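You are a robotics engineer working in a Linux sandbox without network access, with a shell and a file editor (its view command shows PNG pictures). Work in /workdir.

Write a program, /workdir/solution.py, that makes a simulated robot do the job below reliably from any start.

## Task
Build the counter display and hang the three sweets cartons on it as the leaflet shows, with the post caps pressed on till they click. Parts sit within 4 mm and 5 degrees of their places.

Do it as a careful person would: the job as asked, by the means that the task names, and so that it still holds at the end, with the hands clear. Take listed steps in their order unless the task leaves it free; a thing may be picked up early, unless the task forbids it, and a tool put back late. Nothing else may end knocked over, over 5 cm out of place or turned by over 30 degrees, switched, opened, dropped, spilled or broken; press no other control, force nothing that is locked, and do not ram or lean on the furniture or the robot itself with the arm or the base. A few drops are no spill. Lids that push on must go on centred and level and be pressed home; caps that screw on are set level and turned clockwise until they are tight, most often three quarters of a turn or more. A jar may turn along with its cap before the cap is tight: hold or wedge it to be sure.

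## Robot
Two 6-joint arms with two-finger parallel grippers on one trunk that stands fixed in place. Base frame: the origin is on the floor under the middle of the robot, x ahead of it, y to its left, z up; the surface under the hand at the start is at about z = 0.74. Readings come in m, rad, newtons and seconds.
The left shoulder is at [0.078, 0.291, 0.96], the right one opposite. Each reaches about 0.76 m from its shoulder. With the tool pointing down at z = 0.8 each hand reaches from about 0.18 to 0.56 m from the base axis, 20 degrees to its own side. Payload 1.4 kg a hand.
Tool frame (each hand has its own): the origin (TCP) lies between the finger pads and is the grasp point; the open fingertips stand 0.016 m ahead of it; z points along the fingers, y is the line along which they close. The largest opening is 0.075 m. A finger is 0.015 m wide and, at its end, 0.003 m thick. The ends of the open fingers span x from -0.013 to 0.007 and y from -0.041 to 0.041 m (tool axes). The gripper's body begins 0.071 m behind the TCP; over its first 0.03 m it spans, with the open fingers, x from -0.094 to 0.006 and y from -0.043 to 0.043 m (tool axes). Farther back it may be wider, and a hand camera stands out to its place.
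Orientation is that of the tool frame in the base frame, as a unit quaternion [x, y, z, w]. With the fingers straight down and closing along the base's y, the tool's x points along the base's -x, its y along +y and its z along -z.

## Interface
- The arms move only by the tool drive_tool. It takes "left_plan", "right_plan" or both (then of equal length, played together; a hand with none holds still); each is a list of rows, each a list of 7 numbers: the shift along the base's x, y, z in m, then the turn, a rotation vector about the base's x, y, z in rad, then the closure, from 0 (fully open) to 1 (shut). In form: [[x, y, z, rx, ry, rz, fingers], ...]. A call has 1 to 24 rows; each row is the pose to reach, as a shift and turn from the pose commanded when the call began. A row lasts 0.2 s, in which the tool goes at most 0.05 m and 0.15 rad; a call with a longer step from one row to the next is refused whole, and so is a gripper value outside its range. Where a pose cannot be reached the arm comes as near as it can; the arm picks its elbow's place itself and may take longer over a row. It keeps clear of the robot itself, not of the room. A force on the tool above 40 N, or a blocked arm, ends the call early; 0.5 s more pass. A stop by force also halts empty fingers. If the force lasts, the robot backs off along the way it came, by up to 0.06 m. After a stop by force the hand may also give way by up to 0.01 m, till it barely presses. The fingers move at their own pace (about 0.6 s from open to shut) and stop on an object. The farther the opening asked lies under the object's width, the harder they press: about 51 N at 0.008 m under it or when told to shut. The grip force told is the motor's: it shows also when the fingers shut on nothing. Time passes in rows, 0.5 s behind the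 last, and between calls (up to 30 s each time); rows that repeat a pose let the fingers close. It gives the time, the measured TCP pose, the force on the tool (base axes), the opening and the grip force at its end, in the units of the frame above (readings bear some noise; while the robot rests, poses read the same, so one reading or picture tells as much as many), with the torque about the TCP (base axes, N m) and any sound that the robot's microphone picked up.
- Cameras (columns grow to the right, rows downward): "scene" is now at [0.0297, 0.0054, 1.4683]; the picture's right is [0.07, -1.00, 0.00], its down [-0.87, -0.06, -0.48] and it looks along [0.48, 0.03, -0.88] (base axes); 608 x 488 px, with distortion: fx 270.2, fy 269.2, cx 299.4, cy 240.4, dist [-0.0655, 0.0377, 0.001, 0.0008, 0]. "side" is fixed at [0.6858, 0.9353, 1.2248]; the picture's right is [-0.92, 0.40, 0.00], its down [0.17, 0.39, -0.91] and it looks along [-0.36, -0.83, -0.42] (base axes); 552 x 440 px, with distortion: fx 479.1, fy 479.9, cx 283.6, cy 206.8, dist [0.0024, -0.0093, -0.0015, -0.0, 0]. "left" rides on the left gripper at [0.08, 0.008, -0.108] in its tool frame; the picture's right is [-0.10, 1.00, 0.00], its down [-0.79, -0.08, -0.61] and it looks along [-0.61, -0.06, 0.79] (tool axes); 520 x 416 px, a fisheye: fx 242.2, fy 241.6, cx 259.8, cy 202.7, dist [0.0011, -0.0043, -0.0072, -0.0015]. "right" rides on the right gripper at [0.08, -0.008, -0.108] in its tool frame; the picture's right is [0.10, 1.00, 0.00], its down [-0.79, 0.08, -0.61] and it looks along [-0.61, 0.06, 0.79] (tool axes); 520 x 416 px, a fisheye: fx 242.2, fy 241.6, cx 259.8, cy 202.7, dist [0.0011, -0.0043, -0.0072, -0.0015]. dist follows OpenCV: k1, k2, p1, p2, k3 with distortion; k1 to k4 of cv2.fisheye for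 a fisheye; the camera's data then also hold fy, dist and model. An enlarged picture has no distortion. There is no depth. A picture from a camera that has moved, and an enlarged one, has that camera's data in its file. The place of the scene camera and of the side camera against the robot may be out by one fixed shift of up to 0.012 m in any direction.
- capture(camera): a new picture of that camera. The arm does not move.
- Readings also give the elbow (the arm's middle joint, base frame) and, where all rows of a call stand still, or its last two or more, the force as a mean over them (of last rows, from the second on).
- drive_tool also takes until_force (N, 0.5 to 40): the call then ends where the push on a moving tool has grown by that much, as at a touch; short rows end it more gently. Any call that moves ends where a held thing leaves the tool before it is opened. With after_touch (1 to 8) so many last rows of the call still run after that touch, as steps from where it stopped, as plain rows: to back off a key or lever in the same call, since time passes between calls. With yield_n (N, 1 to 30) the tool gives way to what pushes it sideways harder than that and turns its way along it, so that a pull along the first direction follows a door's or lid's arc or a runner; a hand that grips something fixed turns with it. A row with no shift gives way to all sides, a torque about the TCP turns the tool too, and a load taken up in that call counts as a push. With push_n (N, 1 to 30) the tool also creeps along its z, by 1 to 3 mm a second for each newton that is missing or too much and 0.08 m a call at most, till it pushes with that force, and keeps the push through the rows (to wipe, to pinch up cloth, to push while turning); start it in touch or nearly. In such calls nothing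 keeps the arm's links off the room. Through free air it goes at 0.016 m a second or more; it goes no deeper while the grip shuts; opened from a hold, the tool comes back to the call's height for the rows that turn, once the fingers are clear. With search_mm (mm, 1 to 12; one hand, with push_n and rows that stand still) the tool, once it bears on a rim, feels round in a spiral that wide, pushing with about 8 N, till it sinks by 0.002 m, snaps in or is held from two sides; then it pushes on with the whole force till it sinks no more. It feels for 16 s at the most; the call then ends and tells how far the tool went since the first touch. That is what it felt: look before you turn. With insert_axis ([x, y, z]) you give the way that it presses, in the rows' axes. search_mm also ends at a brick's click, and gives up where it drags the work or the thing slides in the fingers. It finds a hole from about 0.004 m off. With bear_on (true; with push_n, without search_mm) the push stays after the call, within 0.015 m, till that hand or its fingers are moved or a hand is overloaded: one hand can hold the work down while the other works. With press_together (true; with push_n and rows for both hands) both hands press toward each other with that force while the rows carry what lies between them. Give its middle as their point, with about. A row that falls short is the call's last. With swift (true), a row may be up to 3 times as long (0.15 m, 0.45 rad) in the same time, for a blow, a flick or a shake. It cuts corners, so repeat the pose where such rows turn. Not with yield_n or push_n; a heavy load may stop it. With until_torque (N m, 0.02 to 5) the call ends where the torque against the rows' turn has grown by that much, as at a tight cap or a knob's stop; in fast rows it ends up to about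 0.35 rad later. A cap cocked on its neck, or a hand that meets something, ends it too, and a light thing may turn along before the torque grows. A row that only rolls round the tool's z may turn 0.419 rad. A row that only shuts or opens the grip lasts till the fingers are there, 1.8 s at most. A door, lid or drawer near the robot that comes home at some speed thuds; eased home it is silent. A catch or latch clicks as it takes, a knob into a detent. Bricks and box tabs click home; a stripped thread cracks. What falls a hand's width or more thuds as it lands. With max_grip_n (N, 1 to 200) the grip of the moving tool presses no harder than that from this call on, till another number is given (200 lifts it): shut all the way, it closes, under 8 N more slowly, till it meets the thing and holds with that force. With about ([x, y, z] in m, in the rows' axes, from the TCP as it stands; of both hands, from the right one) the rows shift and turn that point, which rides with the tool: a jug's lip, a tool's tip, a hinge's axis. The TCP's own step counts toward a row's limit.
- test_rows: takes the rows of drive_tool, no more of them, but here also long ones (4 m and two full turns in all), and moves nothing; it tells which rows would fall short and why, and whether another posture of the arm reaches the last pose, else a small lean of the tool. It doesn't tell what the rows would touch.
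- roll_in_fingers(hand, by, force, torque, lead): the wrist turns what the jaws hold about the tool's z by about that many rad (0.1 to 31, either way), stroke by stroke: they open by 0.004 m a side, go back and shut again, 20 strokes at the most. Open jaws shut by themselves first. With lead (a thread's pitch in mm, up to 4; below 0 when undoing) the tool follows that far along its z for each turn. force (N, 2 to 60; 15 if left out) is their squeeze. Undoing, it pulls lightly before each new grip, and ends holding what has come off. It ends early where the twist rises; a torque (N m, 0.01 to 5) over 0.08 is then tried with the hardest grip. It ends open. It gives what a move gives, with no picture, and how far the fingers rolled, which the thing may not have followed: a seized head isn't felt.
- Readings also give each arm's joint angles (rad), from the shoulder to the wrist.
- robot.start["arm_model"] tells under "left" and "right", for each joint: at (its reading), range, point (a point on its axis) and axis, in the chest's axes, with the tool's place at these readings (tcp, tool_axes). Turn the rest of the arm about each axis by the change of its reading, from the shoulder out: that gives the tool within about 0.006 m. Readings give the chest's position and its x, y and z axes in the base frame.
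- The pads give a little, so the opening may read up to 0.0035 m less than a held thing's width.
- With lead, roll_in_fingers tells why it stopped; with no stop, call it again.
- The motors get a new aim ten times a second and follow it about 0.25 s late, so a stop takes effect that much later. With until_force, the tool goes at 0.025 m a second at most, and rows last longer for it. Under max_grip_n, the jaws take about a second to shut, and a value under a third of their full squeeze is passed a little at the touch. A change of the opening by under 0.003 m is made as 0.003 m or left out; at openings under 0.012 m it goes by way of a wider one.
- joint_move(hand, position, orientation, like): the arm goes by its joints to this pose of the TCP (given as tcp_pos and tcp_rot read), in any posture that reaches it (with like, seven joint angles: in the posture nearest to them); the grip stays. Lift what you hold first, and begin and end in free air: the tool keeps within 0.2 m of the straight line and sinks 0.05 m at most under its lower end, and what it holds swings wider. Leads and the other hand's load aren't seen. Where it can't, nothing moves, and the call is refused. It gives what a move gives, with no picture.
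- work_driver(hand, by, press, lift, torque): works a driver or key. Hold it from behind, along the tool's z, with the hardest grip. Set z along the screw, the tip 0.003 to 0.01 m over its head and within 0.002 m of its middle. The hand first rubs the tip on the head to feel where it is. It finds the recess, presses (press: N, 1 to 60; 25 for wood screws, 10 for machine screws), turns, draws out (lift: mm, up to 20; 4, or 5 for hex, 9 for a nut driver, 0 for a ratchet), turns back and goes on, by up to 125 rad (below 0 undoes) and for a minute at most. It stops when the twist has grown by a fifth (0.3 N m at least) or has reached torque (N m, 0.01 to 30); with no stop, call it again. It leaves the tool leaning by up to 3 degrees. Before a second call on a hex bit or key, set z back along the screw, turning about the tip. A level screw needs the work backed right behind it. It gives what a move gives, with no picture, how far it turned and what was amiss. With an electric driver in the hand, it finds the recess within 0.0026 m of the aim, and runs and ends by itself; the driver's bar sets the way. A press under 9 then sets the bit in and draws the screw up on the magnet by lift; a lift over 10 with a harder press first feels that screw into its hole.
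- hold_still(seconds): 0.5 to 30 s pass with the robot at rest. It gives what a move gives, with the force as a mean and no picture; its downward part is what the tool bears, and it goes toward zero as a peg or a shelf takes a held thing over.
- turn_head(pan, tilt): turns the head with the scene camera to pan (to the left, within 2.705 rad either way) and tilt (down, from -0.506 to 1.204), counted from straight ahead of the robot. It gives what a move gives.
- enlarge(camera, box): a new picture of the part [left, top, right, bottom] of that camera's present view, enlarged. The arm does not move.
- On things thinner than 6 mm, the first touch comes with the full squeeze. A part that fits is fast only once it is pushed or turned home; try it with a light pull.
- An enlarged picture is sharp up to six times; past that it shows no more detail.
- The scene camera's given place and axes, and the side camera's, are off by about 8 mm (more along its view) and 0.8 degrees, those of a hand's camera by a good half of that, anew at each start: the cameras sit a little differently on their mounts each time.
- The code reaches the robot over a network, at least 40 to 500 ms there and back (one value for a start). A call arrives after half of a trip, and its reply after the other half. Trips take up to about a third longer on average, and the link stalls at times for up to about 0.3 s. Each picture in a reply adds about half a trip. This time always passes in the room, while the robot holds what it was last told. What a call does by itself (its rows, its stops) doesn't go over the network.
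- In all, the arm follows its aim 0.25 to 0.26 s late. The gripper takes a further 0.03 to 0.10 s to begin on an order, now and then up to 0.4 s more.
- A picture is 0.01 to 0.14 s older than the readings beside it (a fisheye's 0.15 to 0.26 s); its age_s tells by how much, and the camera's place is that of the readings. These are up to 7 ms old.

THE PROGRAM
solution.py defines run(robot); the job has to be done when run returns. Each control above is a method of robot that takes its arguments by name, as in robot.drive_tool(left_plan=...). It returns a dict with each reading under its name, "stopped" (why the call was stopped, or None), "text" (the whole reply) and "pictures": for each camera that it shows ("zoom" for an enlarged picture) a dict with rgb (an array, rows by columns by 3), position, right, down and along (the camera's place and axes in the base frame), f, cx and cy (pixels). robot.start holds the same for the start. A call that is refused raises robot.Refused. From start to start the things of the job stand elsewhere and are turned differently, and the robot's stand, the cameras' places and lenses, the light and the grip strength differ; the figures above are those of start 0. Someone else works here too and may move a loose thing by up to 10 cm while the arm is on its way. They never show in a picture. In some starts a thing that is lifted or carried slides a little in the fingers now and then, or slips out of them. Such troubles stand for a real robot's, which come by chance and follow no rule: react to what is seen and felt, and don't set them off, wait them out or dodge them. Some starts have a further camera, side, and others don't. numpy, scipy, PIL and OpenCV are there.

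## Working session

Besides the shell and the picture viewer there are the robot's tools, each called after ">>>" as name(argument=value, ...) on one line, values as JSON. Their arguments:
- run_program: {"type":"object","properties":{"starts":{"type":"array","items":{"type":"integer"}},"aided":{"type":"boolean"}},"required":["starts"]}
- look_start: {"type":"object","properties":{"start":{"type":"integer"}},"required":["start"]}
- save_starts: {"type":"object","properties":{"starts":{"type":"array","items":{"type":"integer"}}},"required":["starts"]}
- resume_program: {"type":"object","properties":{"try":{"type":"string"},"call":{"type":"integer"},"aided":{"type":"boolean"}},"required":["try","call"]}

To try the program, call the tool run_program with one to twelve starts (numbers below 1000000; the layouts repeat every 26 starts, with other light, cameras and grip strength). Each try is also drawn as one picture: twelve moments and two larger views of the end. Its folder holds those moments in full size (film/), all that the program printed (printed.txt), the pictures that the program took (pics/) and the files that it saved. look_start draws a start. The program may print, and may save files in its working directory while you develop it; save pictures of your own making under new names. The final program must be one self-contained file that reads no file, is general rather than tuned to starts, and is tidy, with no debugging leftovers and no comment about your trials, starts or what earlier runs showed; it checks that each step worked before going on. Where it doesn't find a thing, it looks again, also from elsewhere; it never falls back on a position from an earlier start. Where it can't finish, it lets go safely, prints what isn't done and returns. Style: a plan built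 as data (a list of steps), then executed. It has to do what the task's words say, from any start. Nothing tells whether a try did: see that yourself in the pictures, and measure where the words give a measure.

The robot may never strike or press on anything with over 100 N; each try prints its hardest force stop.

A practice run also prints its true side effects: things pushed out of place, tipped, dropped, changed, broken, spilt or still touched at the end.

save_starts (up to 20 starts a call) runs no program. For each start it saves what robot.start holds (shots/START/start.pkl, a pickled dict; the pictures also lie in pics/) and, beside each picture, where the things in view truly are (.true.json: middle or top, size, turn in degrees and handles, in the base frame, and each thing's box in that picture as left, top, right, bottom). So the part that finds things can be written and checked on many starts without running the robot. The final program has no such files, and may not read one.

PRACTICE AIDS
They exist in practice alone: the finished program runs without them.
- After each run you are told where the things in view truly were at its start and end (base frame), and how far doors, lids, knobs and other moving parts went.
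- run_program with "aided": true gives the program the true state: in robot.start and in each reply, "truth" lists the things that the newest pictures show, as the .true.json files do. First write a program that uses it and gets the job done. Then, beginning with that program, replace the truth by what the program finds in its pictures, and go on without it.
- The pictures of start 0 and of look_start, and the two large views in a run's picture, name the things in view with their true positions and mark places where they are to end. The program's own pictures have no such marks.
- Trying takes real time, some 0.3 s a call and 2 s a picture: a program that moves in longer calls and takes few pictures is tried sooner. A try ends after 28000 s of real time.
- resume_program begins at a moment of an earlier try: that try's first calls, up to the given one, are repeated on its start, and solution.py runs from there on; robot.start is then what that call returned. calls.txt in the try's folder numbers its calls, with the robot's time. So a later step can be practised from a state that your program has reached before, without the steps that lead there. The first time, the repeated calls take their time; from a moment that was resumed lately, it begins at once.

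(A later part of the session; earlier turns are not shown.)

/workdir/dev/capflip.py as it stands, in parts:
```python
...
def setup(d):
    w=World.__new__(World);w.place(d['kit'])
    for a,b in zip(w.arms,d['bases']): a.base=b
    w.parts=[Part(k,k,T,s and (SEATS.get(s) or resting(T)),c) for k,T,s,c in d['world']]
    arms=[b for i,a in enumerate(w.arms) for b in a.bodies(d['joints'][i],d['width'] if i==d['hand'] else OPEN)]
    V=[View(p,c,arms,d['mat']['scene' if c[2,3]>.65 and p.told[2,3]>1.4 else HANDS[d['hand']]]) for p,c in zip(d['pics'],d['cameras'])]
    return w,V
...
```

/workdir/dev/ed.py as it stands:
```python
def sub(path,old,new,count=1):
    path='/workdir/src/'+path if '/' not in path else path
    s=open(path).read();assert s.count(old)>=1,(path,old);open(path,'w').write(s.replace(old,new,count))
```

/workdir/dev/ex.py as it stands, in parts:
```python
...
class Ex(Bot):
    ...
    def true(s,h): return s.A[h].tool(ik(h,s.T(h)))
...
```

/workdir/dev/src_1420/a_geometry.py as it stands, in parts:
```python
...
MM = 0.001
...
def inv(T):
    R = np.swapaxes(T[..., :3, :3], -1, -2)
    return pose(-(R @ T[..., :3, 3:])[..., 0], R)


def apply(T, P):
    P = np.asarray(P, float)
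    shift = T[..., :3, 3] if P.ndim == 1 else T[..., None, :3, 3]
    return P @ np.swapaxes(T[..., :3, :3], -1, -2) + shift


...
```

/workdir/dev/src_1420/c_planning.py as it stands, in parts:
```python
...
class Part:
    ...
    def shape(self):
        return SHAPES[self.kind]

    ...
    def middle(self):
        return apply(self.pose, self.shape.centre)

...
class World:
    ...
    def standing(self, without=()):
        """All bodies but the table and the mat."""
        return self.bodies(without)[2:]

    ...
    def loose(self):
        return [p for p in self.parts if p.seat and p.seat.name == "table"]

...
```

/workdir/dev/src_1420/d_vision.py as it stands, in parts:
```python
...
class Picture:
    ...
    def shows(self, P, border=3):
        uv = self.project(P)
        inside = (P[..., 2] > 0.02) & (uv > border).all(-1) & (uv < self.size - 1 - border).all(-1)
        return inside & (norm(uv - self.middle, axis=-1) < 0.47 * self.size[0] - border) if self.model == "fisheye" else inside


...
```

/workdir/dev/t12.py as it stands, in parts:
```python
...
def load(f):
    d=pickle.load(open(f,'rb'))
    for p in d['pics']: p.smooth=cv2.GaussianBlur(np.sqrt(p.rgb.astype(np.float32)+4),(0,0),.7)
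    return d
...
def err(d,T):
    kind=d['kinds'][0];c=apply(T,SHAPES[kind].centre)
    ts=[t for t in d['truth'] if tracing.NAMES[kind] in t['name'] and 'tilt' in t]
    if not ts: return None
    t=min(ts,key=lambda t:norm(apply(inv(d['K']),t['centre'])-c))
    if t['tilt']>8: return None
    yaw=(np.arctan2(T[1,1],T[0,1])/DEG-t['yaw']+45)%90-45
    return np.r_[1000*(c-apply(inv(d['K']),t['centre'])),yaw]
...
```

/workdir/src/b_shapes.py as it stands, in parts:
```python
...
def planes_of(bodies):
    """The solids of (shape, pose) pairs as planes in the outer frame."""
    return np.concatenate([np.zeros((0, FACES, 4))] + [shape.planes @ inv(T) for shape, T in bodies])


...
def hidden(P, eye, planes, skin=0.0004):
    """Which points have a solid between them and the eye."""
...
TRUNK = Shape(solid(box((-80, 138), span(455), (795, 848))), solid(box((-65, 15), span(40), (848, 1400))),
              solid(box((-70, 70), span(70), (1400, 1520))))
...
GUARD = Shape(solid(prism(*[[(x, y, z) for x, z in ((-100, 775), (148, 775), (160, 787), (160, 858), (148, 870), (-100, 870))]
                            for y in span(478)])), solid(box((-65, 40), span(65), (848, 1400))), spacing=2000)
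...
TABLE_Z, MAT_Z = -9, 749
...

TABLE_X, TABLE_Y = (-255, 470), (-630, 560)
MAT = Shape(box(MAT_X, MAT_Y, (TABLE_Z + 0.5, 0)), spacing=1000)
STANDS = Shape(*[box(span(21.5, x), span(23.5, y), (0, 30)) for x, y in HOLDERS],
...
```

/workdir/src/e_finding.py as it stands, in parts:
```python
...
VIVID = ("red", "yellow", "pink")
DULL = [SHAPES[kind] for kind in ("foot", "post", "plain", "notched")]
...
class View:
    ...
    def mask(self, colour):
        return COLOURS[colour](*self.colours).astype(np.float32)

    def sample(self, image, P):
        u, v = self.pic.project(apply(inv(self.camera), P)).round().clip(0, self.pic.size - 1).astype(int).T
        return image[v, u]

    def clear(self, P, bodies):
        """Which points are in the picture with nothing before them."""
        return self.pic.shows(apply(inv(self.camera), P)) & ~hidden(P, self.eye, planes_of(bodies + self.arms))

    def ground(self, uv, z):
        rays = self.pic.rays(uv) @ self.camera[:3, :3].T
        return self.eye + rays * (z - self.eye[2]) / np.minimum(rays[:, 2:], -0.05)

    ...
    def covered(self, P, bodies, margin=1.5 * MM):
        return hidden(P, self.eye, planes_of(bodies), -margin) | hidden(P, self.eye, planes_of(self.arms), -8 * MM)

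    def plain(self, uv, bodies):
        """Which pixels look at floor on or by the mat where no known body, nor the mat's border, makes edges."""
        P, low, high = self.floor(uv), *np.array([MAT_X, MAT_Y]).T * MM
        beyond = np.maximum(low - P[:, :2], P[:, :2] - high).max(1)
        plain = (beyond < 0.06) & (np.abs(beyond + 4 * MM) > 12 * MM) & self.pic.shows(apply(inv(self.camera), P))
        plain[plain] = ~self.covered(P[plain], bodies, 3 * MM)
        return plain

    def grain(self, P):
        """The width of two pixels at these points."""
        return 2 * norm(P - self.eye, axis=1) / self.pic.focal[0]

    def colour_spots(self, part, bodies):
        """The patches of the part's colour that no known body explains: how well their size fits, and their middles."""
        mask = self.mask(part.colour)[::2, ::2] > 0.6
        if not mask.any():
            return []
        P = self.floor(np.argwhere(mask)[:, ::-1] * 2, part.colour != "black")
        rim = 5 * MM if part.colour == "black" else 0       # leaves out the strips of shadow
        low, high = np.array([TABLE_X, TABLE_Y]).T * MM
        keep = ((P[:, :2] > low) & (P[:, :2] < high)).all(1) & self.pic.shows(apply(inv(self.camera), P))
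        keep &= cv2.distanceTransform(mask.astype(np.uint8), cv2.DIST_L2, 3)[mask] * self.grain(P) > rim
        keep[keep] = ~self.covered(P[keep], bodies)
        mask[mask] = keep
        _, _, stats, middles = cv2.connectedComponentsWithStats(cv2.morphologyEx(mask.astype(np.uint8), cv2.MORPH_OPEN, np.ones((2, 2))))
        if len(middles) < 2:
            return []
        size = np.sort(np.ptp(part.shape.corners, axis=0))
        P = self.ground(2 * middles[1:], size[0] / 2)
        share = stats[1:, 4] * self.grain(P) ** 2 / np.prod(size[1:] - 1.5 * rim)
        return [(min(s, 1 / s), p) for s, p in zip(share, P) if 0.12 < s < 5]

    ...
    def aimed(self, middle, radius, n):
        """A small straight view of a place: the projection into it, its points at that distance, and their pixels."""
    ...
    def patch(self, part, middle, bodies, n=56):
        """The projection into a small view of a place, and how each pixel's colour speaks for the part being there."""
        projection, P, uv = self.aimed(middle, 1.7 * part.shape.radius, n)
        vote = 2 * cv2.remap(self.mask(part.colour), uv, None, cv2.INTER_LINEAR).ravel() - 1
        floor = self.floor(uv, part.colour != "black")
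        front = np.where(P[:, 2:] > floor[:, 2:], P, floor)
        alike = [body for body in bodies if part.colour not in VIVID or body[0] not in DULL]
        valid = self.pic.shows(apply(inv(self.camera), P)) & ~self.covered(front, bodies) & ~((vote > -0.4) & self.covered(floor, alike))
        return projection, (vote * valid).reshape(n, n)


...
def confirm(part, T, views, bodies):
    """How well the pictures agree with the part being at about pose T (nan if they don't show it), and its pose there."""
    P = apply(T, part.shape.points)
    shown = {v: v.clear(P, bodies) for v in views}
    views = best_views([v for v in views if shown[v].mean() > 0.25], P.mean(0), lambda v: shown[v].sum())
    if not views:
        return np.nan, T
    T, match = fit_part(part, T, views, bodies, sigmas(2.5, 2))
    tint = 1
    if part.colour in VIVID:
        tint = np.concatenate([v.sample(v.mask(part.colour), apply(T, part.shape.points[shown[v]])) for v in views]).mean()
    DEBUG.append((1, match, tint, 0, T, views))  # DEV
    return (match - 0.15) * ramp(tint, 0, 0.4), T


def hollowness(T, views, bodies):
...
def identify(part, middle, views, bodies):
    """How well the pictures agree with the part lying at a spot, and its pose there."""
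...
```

View /tmp/a.png

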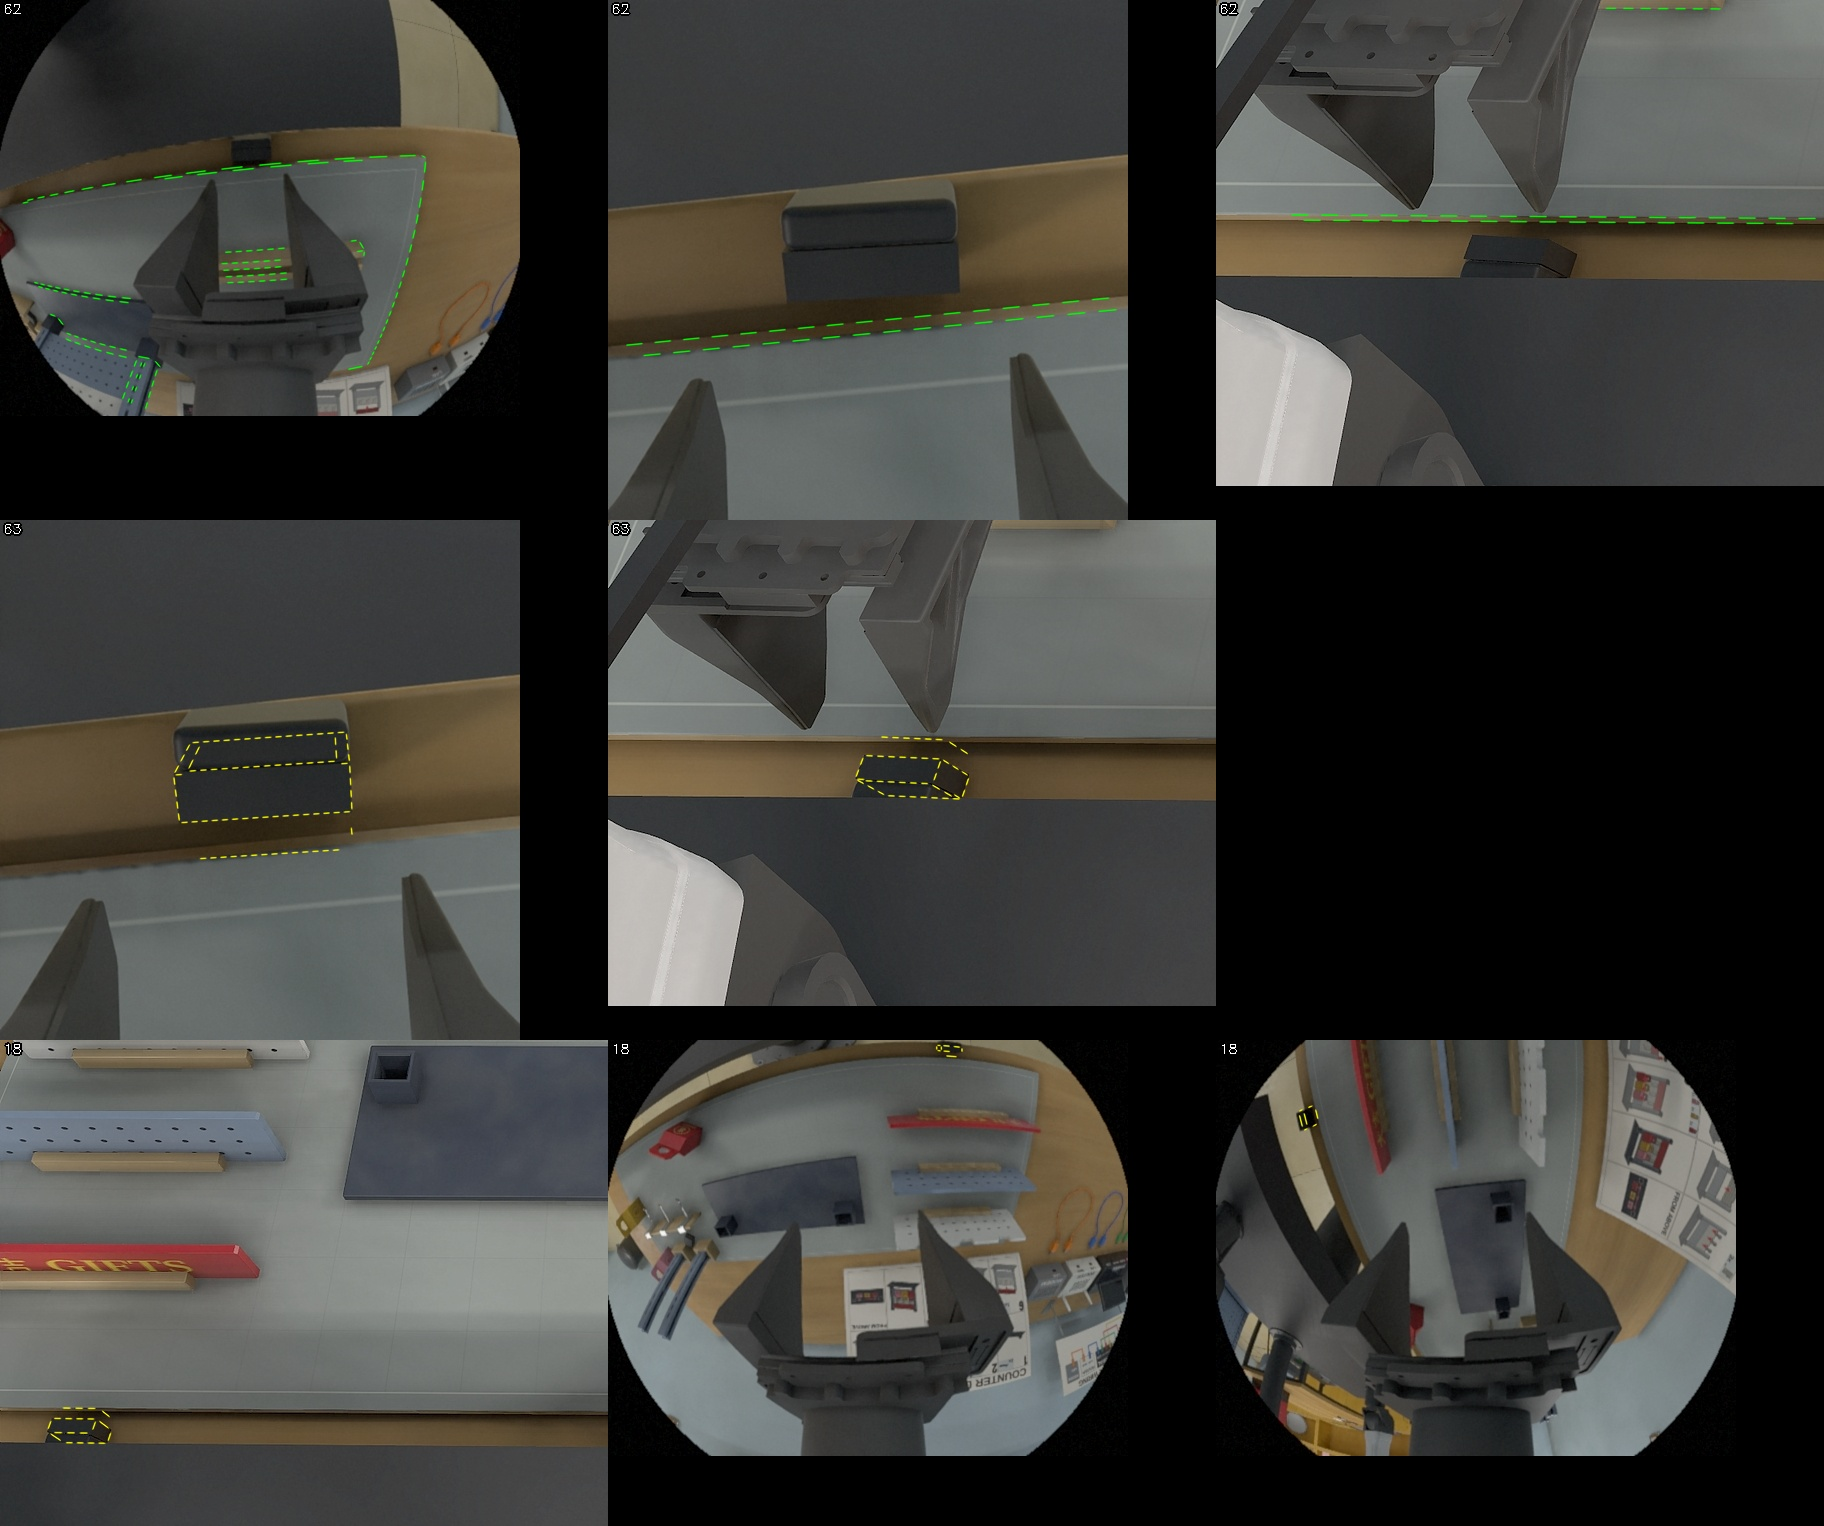

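```bash
cd /workdir/dev; cat > t20.py <<'E'
from capflip import *
import e_finding
d=load('/workdir/runs/024_start215/looks/062.pkl');w,V=setup(d)
p=[p for p in w.loose() if p.kind=='cap' and p.middle[1]>0][0];bodies=w.standing([p])
rows=[]
for v in V:
    pr,vote=v.patch(p,p.middle,bodies);_,P,uv=v.aimed(p.middle,1.7*p.shape.radius,56)
    im=cv2.remap(v.pic.rgb[...,::-1].copy(),uv,None,cv2.INTER_LINEAR)
    G=v.ground(uv,-.009)[:,0].reshape(56,56);im2=im.copy();im2[np.abs(G+.25)<.0015]=(0,0,255)
    rows.append(np.hstack([cv2.resize(a,None,fx=5,fy=5,interpolation=0) for a in (im2,np.dstack([(vote*127+128).astype(np.uint8)]*3))]))
cv2.imwrite('/tmp/a.png',np.vstack(rows))
t=time.time();s,T=identify(p,p.middle,V,bodies);print(s,err(d,T),time.time()-t)
for x in sorted(e_finding.DEBUG,key=lambda d:-d[0]*d[1])[:8]: print(np.round(x[:3],2),(apply(x[4],p.shape.centre)*1e3).round(),x[4][:3,2].round(2))
E
OMP_NUM_THREADS=1 python3 t20.py 2>&1 | tail -12 | cut -c1-200; sed -n 20,30p t12.py
```

```text
Traceback (most recent call last):
  File "/workdir/dev/t20.py", line 12, in <module>
    t=time.time();s,T=identify(p,p.middle,V,bodies);print(s,err(d,T),time.time()-t)
                                                            ~~~^^^^^
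  File "/workdir/dev/t12.py", line 18, in err
    kind=d['kinds'][0];c=apply(T,SHAPES[kind].centre)
         ~~~~~~~~~~^^^
IndexError: list index out of range
    if not ts: return None
    t=min(ts,key=lambda t:norm(apply(inv(d['K']),t['centre'])-c))
    if t['tilt']>8: return None
    yaw=(np.arctan2(T[1,1],T[0,1])/DEG-t['yaw']+45)%90-45
    return np.r_[1000*(c-apply(inv(d['K']),t['centre'])),yaw]
if __name__=='__main__':
    R=collections.defaultdict(list)
    for f in sorted(glob.glob('/workdir/runs/017*/looks/*.pkl'))[int(sys.argv[1])::int(sys.argv[2])]:
        d=load(f)
        if not d['kinds'] or err(d,d['found'][0]) is None: continue
        row=[]
```

View /tmp/a.png

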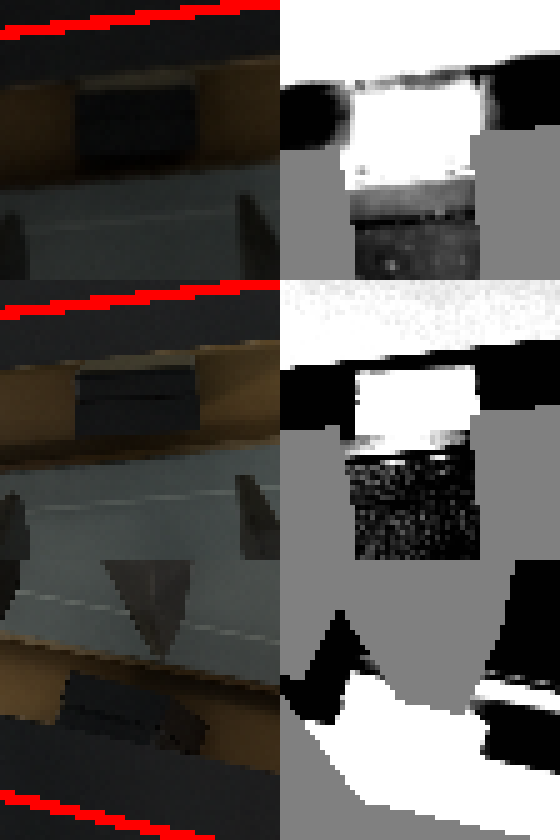

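```bash
cd /workdir/dev; cat > t21.py <<'E'
from capflip import *
for r in sorted(glob.glob('/workdir/runs/024*')+glob.glob('/workdir/runs/022*')):
    out=[]
    for f in sorted(glob.glob(r+'/looks/0[01]*.pkl'))[:8]:
        d=load(f);w,V=setup(d);v=V[0]
        for y in (-450,-300,300,450):
            x=np.arange(-215,-320,-1.);P=np.c_[x,0*x+y,0*x-9]*MM
            if v.clear(P,w.standing()).all() and v.eye[0]>-.15:
                c=v.sample(v.colours[0],P);k=np.flatnonzero(c>.2)
                if len(k):
                    j=k[np.flatnonzero(np.diff(np.r_[k,999])>3)[0]];out.append('%d:%d'%(y,x[j]))
    print(r[-3:],d['kit'][:2,3].round(3),*out[:9])
E
OMP_NUM_THREADS=1 python3 t21.py 2>&1 | tail -15 | cut -c1-200
```

```text
158 [0.53 0.08]
164 [0.511 0.138] -450:-235
177 [ 0.468 -0.075] 300:-237 450:-233 -300:-233
208 [0.405 0.079] 300:-233
209 [0.472 0.1  ] 300:-233 -450:-234 -300:-237
211 [0.506 0.093] 300:-235 -450:-235 -300:-236
214 [0.427 0.088] 300:-234 -450:-234 -300:-236
215 [0.403 0.066]
217 [ 0.506 -0.018] 300:-237 -300:-235
221 [ 0.479 -0.025] 300:-234 450:-233 -300:-234
222 [0.406 0.045] -300:-233
224 [0.408 0.026] 300:-232
225 [0.469 0.021] 300:-233 -300:-234
227 [0.359 0.133]
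233 [0.359 0.133]
```

```bash
cd /workdir; for s in 227 233; do echo == $s; ls runs/024_start$s | tr '\n' ' '; ls runs/024_start$s/looks | wc -l; head -c 1500 runs/024_start$s/trace.txt | cut -c1-160; tail -3 runs/024_start$s/trace.txt | cut -c1-200; done; python3 - <<'E'
import json
for s in (19,25):
    import glob
    f=sorted(glob.glob('/workdir/shots/%d/pics/*scene*.true.json'%s))[0];j=json.load(open(f));j=j if isinstance(j,list) else list(j.values())[0]
    print(s,[(t['name'],t.get('centre')) for t in j if 'foot' in t['name']])
E
```

```text
== 227
calls.txt film film.png looks pics printed.txt replies.pkl solution.py trace.txt 22
[11 6/20] found red carton [209.0, -145.0, 8.0] ERR[0.2, -0.2, 0.0] yaw0 tilt 90/90 v0.83 m0.64(t90) v0.81 m0.57(t91) v0.82 m0.64(t90)
[11 6/24] found yellow carton [-100.0, -525.0, 8.0] ERR[0.0, -0.1, 0.1] yaw-0 tilt 90/90 v0.66 m0.63(t90) v0.67 m0.63(t90) v0.66 m0.63(t90)
[11 6/27] found pink carton [-109.0, -326.0, 48.0] ERR[-0.1, -0.3, -0.0] yaw-0 tilt 0/0 v0.88 m0.56(t0) v0.88 m0.56(t0) v0.88 m0.56(t0)
[11 6/89] way round 0.00 0.00 0.00 
[11 6/89] found cap [98.0, 95.0, 8.0] ERR[0.3, 0.3, -0.4] yaw-2 tilt 0/0 v0.89 m0.54(t0) v0.90 m0.63(t5) v0.89 m0.46(t180)
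[11 6/97] found cap None  
[12 22/103]       miss l 11 [2.7, -2.3, -2.6] [-0.1, -0.2, -0.3] dq [0.33, 0.43, 0.09, -0.76, -0.1, 0.04]
[13 22/104] look005 l m0.54/274 cam[-3.0 -6.7 -3.1 -2.1 2.0 -1.0]
[14 24/105]       miss l 7 [-0.9, 1.0, 0.0] [0.2, 0.2, 0.4] dq [-0.08, -0.1, 0.06, 0.2, 0.19, 0.32]
[15 24/106] look006 l m0.58/135 cam[-0.7 1.5 0.9 0.6 0.2 -0.1]
[16 26/108]       miss l 6 [-0.4, -0.5, 1.0] [-0.3, -0.1, -0.4] dq [0.05, -0.27, 0.1, -0.14, -0.2, -0.36]
[17 26/109] look007 l m0.59/235 cam[-0.6 -2.7 -1.1 -0.1 -0.2 -0.1]
[18 30/113]       miss l 13 [1.7, 0.5, -0.6] [0.2, -0.2, 0.2] dq [-0.03, 0.27, -0.13, -0.28, 0.23, 0.19]
[19 30/115] look008 l m0.64/128 cam[-5.1 4.7 3.2 0.3 0.3 0.2]
[20 36/120]       miss l 22 [0.3, 1.0, 1.1] [0.2, -0.1, -0.4] dq [-0.03, 0.07, -0.3, -0.01, -0.09, -0.4]
[21 38/123]       miss r 11 [1.3, -0.7, -1.0] [0.3, -0.3, -0.4] dq [-0.36, -0.08, 0.26, -0.53, -0.21, 0.04]
[22 38/126] loo
[27 46/144] found pink carton [-109.0, -326.0, 48.0] ERR[-0.1, -0.2, 0.1] yaw-0 tilt 0/0 v0.88 m0.52(t0) v0.88 m0.52(t0) v0.88 m0.52(t0)
[27 46/146] way round 0.00 0.00 0.00 
[27 46/146] found cap [98.0, 95.0, 8.0] ERR[0.1, 0.2, -0.3] yaw-2 tilt 0/0 v0.93 m0.61(t0) v0.93 m0.61(t0) v0.93 m0.61(t0)
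== 233
calls.txt film film.png looks pics printed.txt replies.pkl solution.py trace.txt 4
[11 6/17] found red carton [-155.0, -299.0, 48.0] ERR[0.2, -0.2, 0.0] yaw-0 tilt 0/0 v0.77 m0.53(t0) v0.77 m0.53(t0) v0.77 m0.53(t0)
[11 6/19] found yellow carton [-166.0, -468.0, 47.0] ERR[-1.2, 0.6, 1.6] yaw-0 tilt 14/14 v0.89 m0.62(t14) v0.89 m0.62(t14) v0.79 m0.24(t0)
[11 6/21] found pink carton [-129.0, -510.0, 8.0] ERR[-0.3, -0.8, 0.1] yaw0 tilt 90/90 v0.79 m0.60(t90) v0.79 m0.59(t90) v0.79 m0.58(t90)
[11 6/50] way round 0.00 -0.50 0.50 
[11 6/50] found cap [-146.0, -82.0, 8.0] ERR[0.5, -0.1, -0.4] yaw-0 tilt 0/0 v0.97 m0.61(t0) v0.97 m0.68(t4) v0.98 m0.69(t6)
[11 6/21] found pink carton [-129.0, -510.0, 8.0] ERR[-0.3, -0.8, 0.1] yaw0 tilt 90/90 v0.79 m0.60(t90) v0.79 m0.59(t90) v0.79 m0.58(t90)
[11 6/50] way round 0.00 -0.50 0.50 
[11 6/50] found cap [-146.0, -82.0, 8.0] ERR[0.5, -0.1, -0.4] yaw-0 tilt 0/0 v0.97 m0.61(t0) v0.97 m0.68(t4) v0.98 m0.69(t6)Traceback (most recent call last):
  File "<stdin>", line 5, in <module>
TypeError: 'float' object is not iterable
```

```bash
cd /workdir; cat > /tmp/e2.py <<'E'
from ed import sub
sub('src/b_shapes.py','''TABLE_X, TABLE_Y = (-255, 470), (-630, 560)
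''','''TABLE_X, TABLE_Y, TABLE_EDGE = (-255, 470), (-630, 560), -234
''')
sub('src/e_finding.py','''    def plain(self, uv, bodies):''','''    def murky(self, uv, bodies):
        """Which pixels look past the table's front edge, or so close by the robot's trunk that they may show it."""
        P = self.ground(uv, TABLE_Z * MM)
        return (P[:, 0] < TABLE_EDGE * MM) | hidden(P, self.eye, planes_of((GUARD, T) for shape, T in bodies if shape is TRUNK))

    def plain(self, uv, bodies):''')
sub('src/e_finding.py','''        mask = self.mask(part.colour)[::2, ::2] > 0.6
        if not mask.any():
''','''        mask = self.mask(part.colour)[::2, ::2] > 0.6
        if mask.any() and part.colour not in VIVID:
            mask[mask] = ~self.murky(np.argwhere(mask)[:, ::-1] * 2, bodies)
        if not mask.any():
''')
sub('src/e_finding.py','''        alike = [body for body in bodies if part.colour not in VIVID or body[0] not in DULL]
        valid = self.pic.shows(apply(inv(self.camera), P)) & ~self.covered(front, bodies) & ~((vote > -0.4) & self.covered(floor, alike))
''','''        if part.colour in VIVID:
            alike = self.covered(floor, [body for body in bodies if body[0] not in DULL])
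        else:
            alike = self.covered(floor, bodies) | self.murky(uv, bodies)
        valid = self.pic.shows(apply(inv(self.camera), P)) & ~self.covered(front, bodies) & ~((vote > -0.4) & alike)
''')
E
PYTHONPATH=dev python3 /tmp/e2.py; cd dev; sed -i 's/print(s,err(d,T),/print(s,/' t20.py;  OMP_NUM_THREADS=1 python3 t20.py 2>&1 | tail -12 | cut -c1-200
```

```text
0.21612419812096823 1.3022797107696533
[0.4  0.5  0.43] [-221.  294.    4.] [ 1.   -0.03 -0.03]
[0.4  0.5  0.43] [-221.  294.    4.] [ 1.   -0.03 -0.03]
[0.32 0.53 0.44] [-222.  294.    3.] [ 1.   -0.04 -0.06]
[0.32 0.53 0.44] [-222.  294.    3.] [ 1.   -0.04 -0.06]
[0.32 0.53 0.44] [-222.  294.    3.] [ 1.   -0.04 -0.06]
[0.32 0.53 0.43] [-222.  294.    4.] [ 1.   -0.03 -0.06]
[0.28 0.51 0.3 ] [-229.  293.    5.] [-1.    0.04 -0.02]
[0.29 0.43 0.45] [-222.  293.    5.] [ 1.   -0.03 -0.01]
```

View /tmp/a.png

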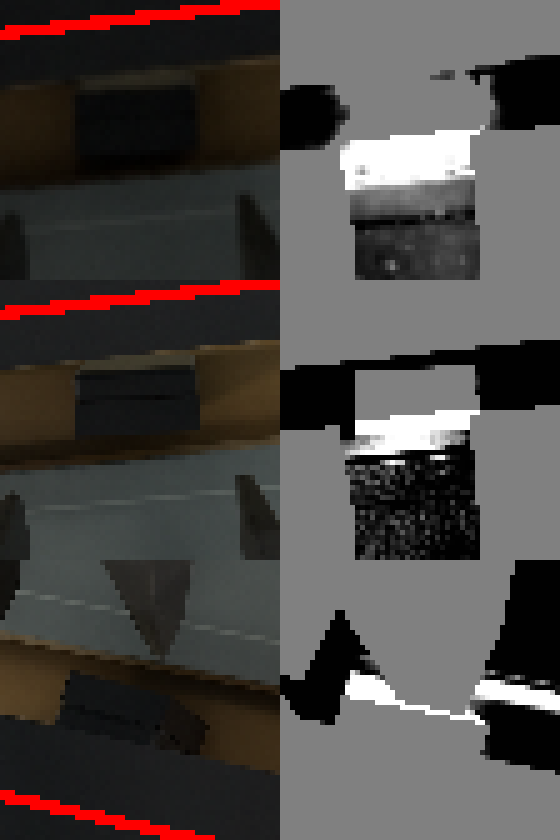

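```bash
cd /workdir; cp dev/src_1420/e_finding.py /tmp/old_e.py; cat > /tmp/e3.py <<'E'
from ed import sub
sub('src/b_shapes.py','''TABLE_X, TABLE_Y, TABLE_EDGE = (-255, 470), (-630, 560), -234
''','''TABLE_X, TABLE_Y = (-255, 470), (-630, 560)
''')
sub('src/e_finding.py','''    def murky(self, uv, bodies):
        """Which pixels look past the table's front edge, or so close by the robot's trunk that they may show it."""
        P = self.ground(uv, TABLE_Z * MM)
        return (P[:, 0] < TABLE_EDGE * MM) | hidden(P, self.eye, planes_of((GUARD, T) for shape, T in bodies if shape is TRUNK))

''','''    @functools.cached_property
    def gloom(self):
        """Which pixels lie in dark areas that are too broad for a cap, such as the robot's trunk or the ground."""
        def distance(inside):
            return cv2.distanceTransform(inside.astype(np.uint8), cv2.DIST_L2, 5) * pixel

        uv = (np.mgrid[:24, :24].T.reshape(-1, 2) + 0.5) * self.pic.size / 24
        pixel = cv2.resize(self.grain(self.ground(uv, 0)).reshape(24, 24).astype(np.float32) / 2, self.pic.size.tolist())
        return distance(distance(self.mask("black") > 0.6) < 21 * MM) < 23 * MM

''')
sub('src/e_finding.py','''        mask = self.mask(part.colour)[::2, ::2] > 0.6
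        if mask.any() and part.colour not in VIVID:
            mask[mask] = ~self.murky(np.argwhere(mask)[:, ::-1] * 2, bodies)
''','''        mask = ((self.mask(part.colour) > 0.6) & ~(self.gloom if part.colour == "black" else np.False_))[::2, ::2]
''')
sub('src/e_finding.py','''        if part.colour in VIVID:
            alike = self.covered(floor, [body for body in bodies if body[0] not in DULL])
        else:
            alike = self.covered(floor, bodies) | self.murky(uv, bodies)
''','''        alike = self.covered(floor, [body for body in bodies if part.colour not in VIVID or body[0] not in DULL])
        if part.colour == "black":
            alike |= self.sample(self.gloom, P)
''')
E
PYTHONPATH=dev python3 /tmp/e3.py; cd dev;  OMP_NUM_THREADS=1 python3 t20.py 2>&1 | tail -12 | cut -c1-200
```

```text
0.30307414722811754 1.2158303260803223
[0.53 0.59 0.52] [-228.  294.    4.] [-1.    0.05  0.01]
[0.4  0.59 0.52] [-228.  294.    4.] [-1.    0.04  0.01]
[0.4  0.59 0.52] [-228.  294.    4.] [-1.    0.04  0.01]
[0.46 0.5  0.56] [-221.  294.    4.] [ 1.   -0.03 -0.03]
[0.46 0.5  0.56] [-221.  294.    4.] [ 1.   -0.03 -0.03]
[0.38 0.54 0.6 ] [-222.  294.    3.] [ 1.   -0.03 -0.06]
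[0.37 0.53 0.59] [-222.  294.    3.] [ 1.   -0.04 -0.06]
[0.37 0.53 0.59] [-222.  294.    3.] [ 1.   -0.04 -0.06]
```

View /tmp/a.png

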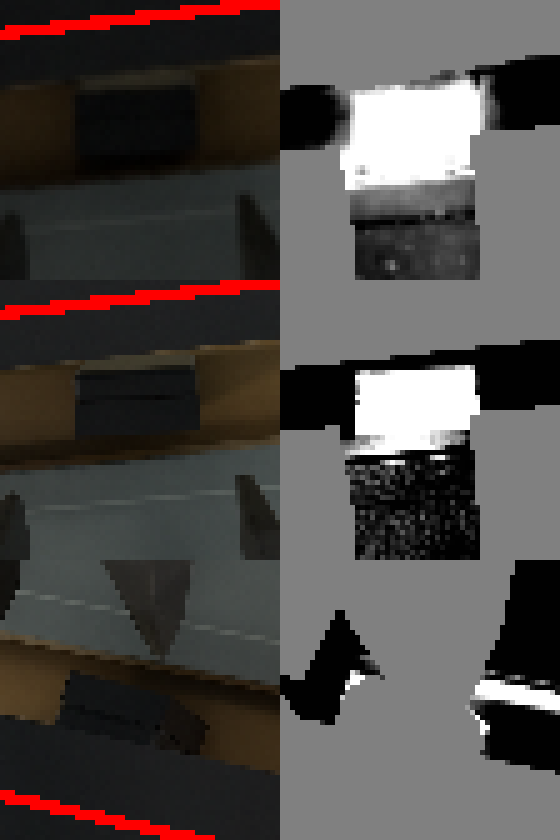

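```bash
cd /workdir/dev; cat > t22.py <<'E'
from capflip import *
import e_finding
out=[]
for f in sorted(glob.glob('/workdir/runs/02[024]*/looks/*.pkl')+glob.glob('/workdir/runs/019*/looks/*.pkl')):
    d=pickle.load(open(f,'rb'))
    if d['kinds'] or len(d['pics'])<2 or d['K'] is None: continue
    d=load(f);w,V=setup(d)
    for p in w.loose():
        if p.kind!='cap' or not V[1].pic.shows(apply(inv(V[1].camera),p.middle[None]),100)[0] or V[1].pic.focal[0]<700: continue
        ts=[apply(inv(d['K']),t['centre']) for t in d['truth'] if t['name']=='post cap']
        if not ts: continue
        row=[]
        for g in (0,1):
            for v in V:
                v.__dict__.pop('gloom',None)
                if not g: v.gloom=np.zeros(v.colours[0].shape,bool)
            s,T=identify(p,p.middle,V,w.standing([p]))
            row.append((s,min(norm(apply(T,p.shape.centre)-t) for t in ts)*1e3 if T is not None else 99))
        out.append((f[14:-4],row))
print(len(out),'mean',np.mean([r for _,r in out],0).round(2))
for f,r in out:
    if abs(r[0][0]-r[1][0])>.04 or r[1][1]>2 or r[1][0]<.3: print(f,np.round(r,2).tolist())
E
OMP_NUM_THREADS=1 timeout 560 python3 t22.py 2>&1 | tail -22 | cut -c1-200
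```

```text
117 mean [[0.6  1.75]
 [0.61 1.65]]
019_start137/looks/060 [[0.2, 7.35], [0.28, 0.73]]
019_start137/looks/085 [[0.37, 4.29], [0.4, 4.16]]
019_start147/looks/077 [[0.39, 5.13], [0.42, 5.13]]
019_start147/looks/079 [[0.43, 0.74], [0.62, 0.71]]
019_start147/looks/083 [[0.43, 4.22], [0.43, 4.22]]
019_start147/looks/087 [[0.5, 5.18], [0.5, 5.18]]
019_start147/looks/089 [[0.39, 2.04], [0.53, 2.44]]
020_start162/looks/019 [[0.49, 2.87], [0.49, 2.87]]
020_start162/looks/076 [[0.39, 0.64], [0.46, 0.64]]
020_start163/looks/063 [[0.23, 7.58], [0.25, 7.6]]
020_start163/looks/065 [[0.2, 0.79], [0.32, 0.79]]
022_start1000/looks/073 [[0.52, 71.9], [0.52, 71.9]]
022_start164/looks/069 [[0.54, 3.32], [0.54, 3.32]]
022_start164/looks/078 [[0.68, 0.63], [0.63, 0.63]]
024_start214/looks/019 [[0.57, 3.3], [0.57, 3.3]]
024_start214/looks/023 [[0.49, 2.14], [0.49, 2.14]]
024_start214/looks/071 [[0.33, 0.78], [0.39, 0.78]]
024_start215/looks/062 [[0.11, 6.65], [0.3, 0.76]]
```

```bash
cd /workdir; cat runs/019*/trace.txt runs/02[024]*/trace.txt | grep -o 'look[0-9]* [lr] m[0-9.]*/[0-9]*.\{0,60\}' | awk '{split($3,a,"[m/]"); b=int(a[2]*20)/20; k=(index($0,"|")>0)?"doubt":"plain"; n[k" "b]++} END{for(i in n) print i,n[i]}' | sort | tr '\n' ';'; echo; grep -H 'look[0-9]* [lr] m0.[0-3]' runs/019*/trace.txt runs/02[024]*/trace.txt | grep -v start208 | cut -c6-190 | sed 's/trace.txt//' | head -30
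```

```text
doubt 0.05 1;doubt 0.1 10;doubt 0.15 7;doubt 0.2 8;doubt 0.25 12;doubt 0.3 21;doubt 0.35 9;doubt 0.4 10;doubt 0.45 17;doubt 0.5 88;doubt 0.55 363;doubt 0.6 432;doubt 0.65 271;doubt 0.7 99;doubt 0.75 45;doubt 0.8 9;plain 0.1 1;plain 0.15 1;plain 0.2 1;plain 0.35 1;plain 0.4 5;plain 0.45 32;plain 0.5 160;plain 0.55 261;plain 0.6 255;plain 0.65 102;plain 0.7 33;plain 0.75 2;
024_start224/:[163 246/471] look045 r m0.10/48 cam[0.0 0.0 0.0 0.0 0.0 0.0] | post q0.09 d[0.3 -2.9 5.7 -0.9 -1.0 -0.5] ERR[6.0, -59.0, 45.3] yaw-4 tilt 32/42 | foot qnan d[0.0
024_start224/:[165 246/473] look046 r m0.07/99 cam[-0.0 -0.0 0.0 -0.0 -0.0 -0.0] | post q0.07 d[-0.5 2.2 2.4 -3.9 -14.3 -5.2] ERR[6.7, -58.4, 47.2] yaw-4 tilt 31/41 | foot qnan
024_start224/:[167 246/479] look047 r m0.19/87 cam[0.0 -0.0 -0.0 -0.0 -0.0 -0.0] | post q0.19 d[2.6 -1.3 -0.7 2.2 -1.6 0.1] ERR[14.8, -67.4, 61.1] yaw-2 tilt 39/41 | foot qnan 
024_start224/:[169 246/481] look048 r m0.20/84 cam[-0.0 -0.0 0.0 -0.0 -0.0 -0.0] | post q0.20 d[2.4 -1.3 -0.6 2.2 -0.9 0.1] ERR[14.8, -67.3, 61.1] yaw-2 tilt 39/41 | foot qnan 
024_start224/:[174 256/489] look049 r m0.12/51 cam[0.0 0.0 0.0 0.0 0.0 0.0] | post q0.11 d[-2.7 0.1 5.7 1.1 5.0 0.1] ERR[9.4, -38.6, 77.0] yaw-0 tilt 8/17 | foot qnan d[0.0 0.0
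024_start224/:[175 256/490] look050 r m0.15/41 cam[0.0 0.0 0.0 0.0 0.0 0.0] | post q0.14 d[31.3 -1.2 9.2 5.8 -25.8 0.2] ERR[9.4, -38.7, 77.0] yaw-0 tilt 8/17 | foot qnan d[0.0 
024_start224/:[176 256/493] look051 r m0.12/51 cam[-0.0 -0.0 -0.0 0.0 0.0 -0.0] | post q0.11 d[-6.7 -0.4 0.8 0.3 -1.3 -0.1] ERR[9.5, -38.8, 77.0] yaw-0 tilt 8/17 | foot qnan d[
024_start224/:[177 256/494] look052 r m0.14/50 cam[-0.0 0.0 -0.0 0.0 0.0 0.0] | post q0.13 d[-0.7 -0.6 -1.8 1.1 2.1 0.2] ERR[9.5, -38.8, 77.0] yaw-0 tilt 8/17 | foot qnan d[0.0
024_start224/:[180 261/499] look053 r m0.10/48 cam[0.0 0.0 0.0 -0.0 -0.0 -0.0] | post q0.09 d[-1.0 0.7 1.4 1.3 -1.4 -0.1] ERR[9.2, -38.8, 73.4] yaw-0 tilt 6/17 | foot qnan d[0.
024_start224/:[181 261/500] look054 r m0.18/46 cam[-0.0 0.0 -0.0 0.0 0.0 0.0] | post q0.16 d[11.0 -1.8 6.1 4.6 -18.0 0.1] ERR[9.2, -38.9, 73.3] yaw-0 tilt 6/17 | foot qnan d[0.
024_start224/:[182 261/503] look055 r m0.13/51 cam[-0.0 -0.0 0.0 -0.0 -0.0 -0.0] | post q0.12 d[-1.6 0.8 0.4 0.8 3.2 0.1] ERR[9.2, -38.9, 73.3] yaw-0 tilt 6/17 | foot qnan d[0.
024_start224/:[183 261/504] look056 r m0.11/50 cam[-0.0 -0.0 -0.0 0.0 0.0 -0.0] | post q0.11 d[7.8 -0.4 2.1 -1.0 -0.9 0.0] ERR[9.3, -39.0, 73.3] yaw-0 tilt 6/17 | foot qnan d[0
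```

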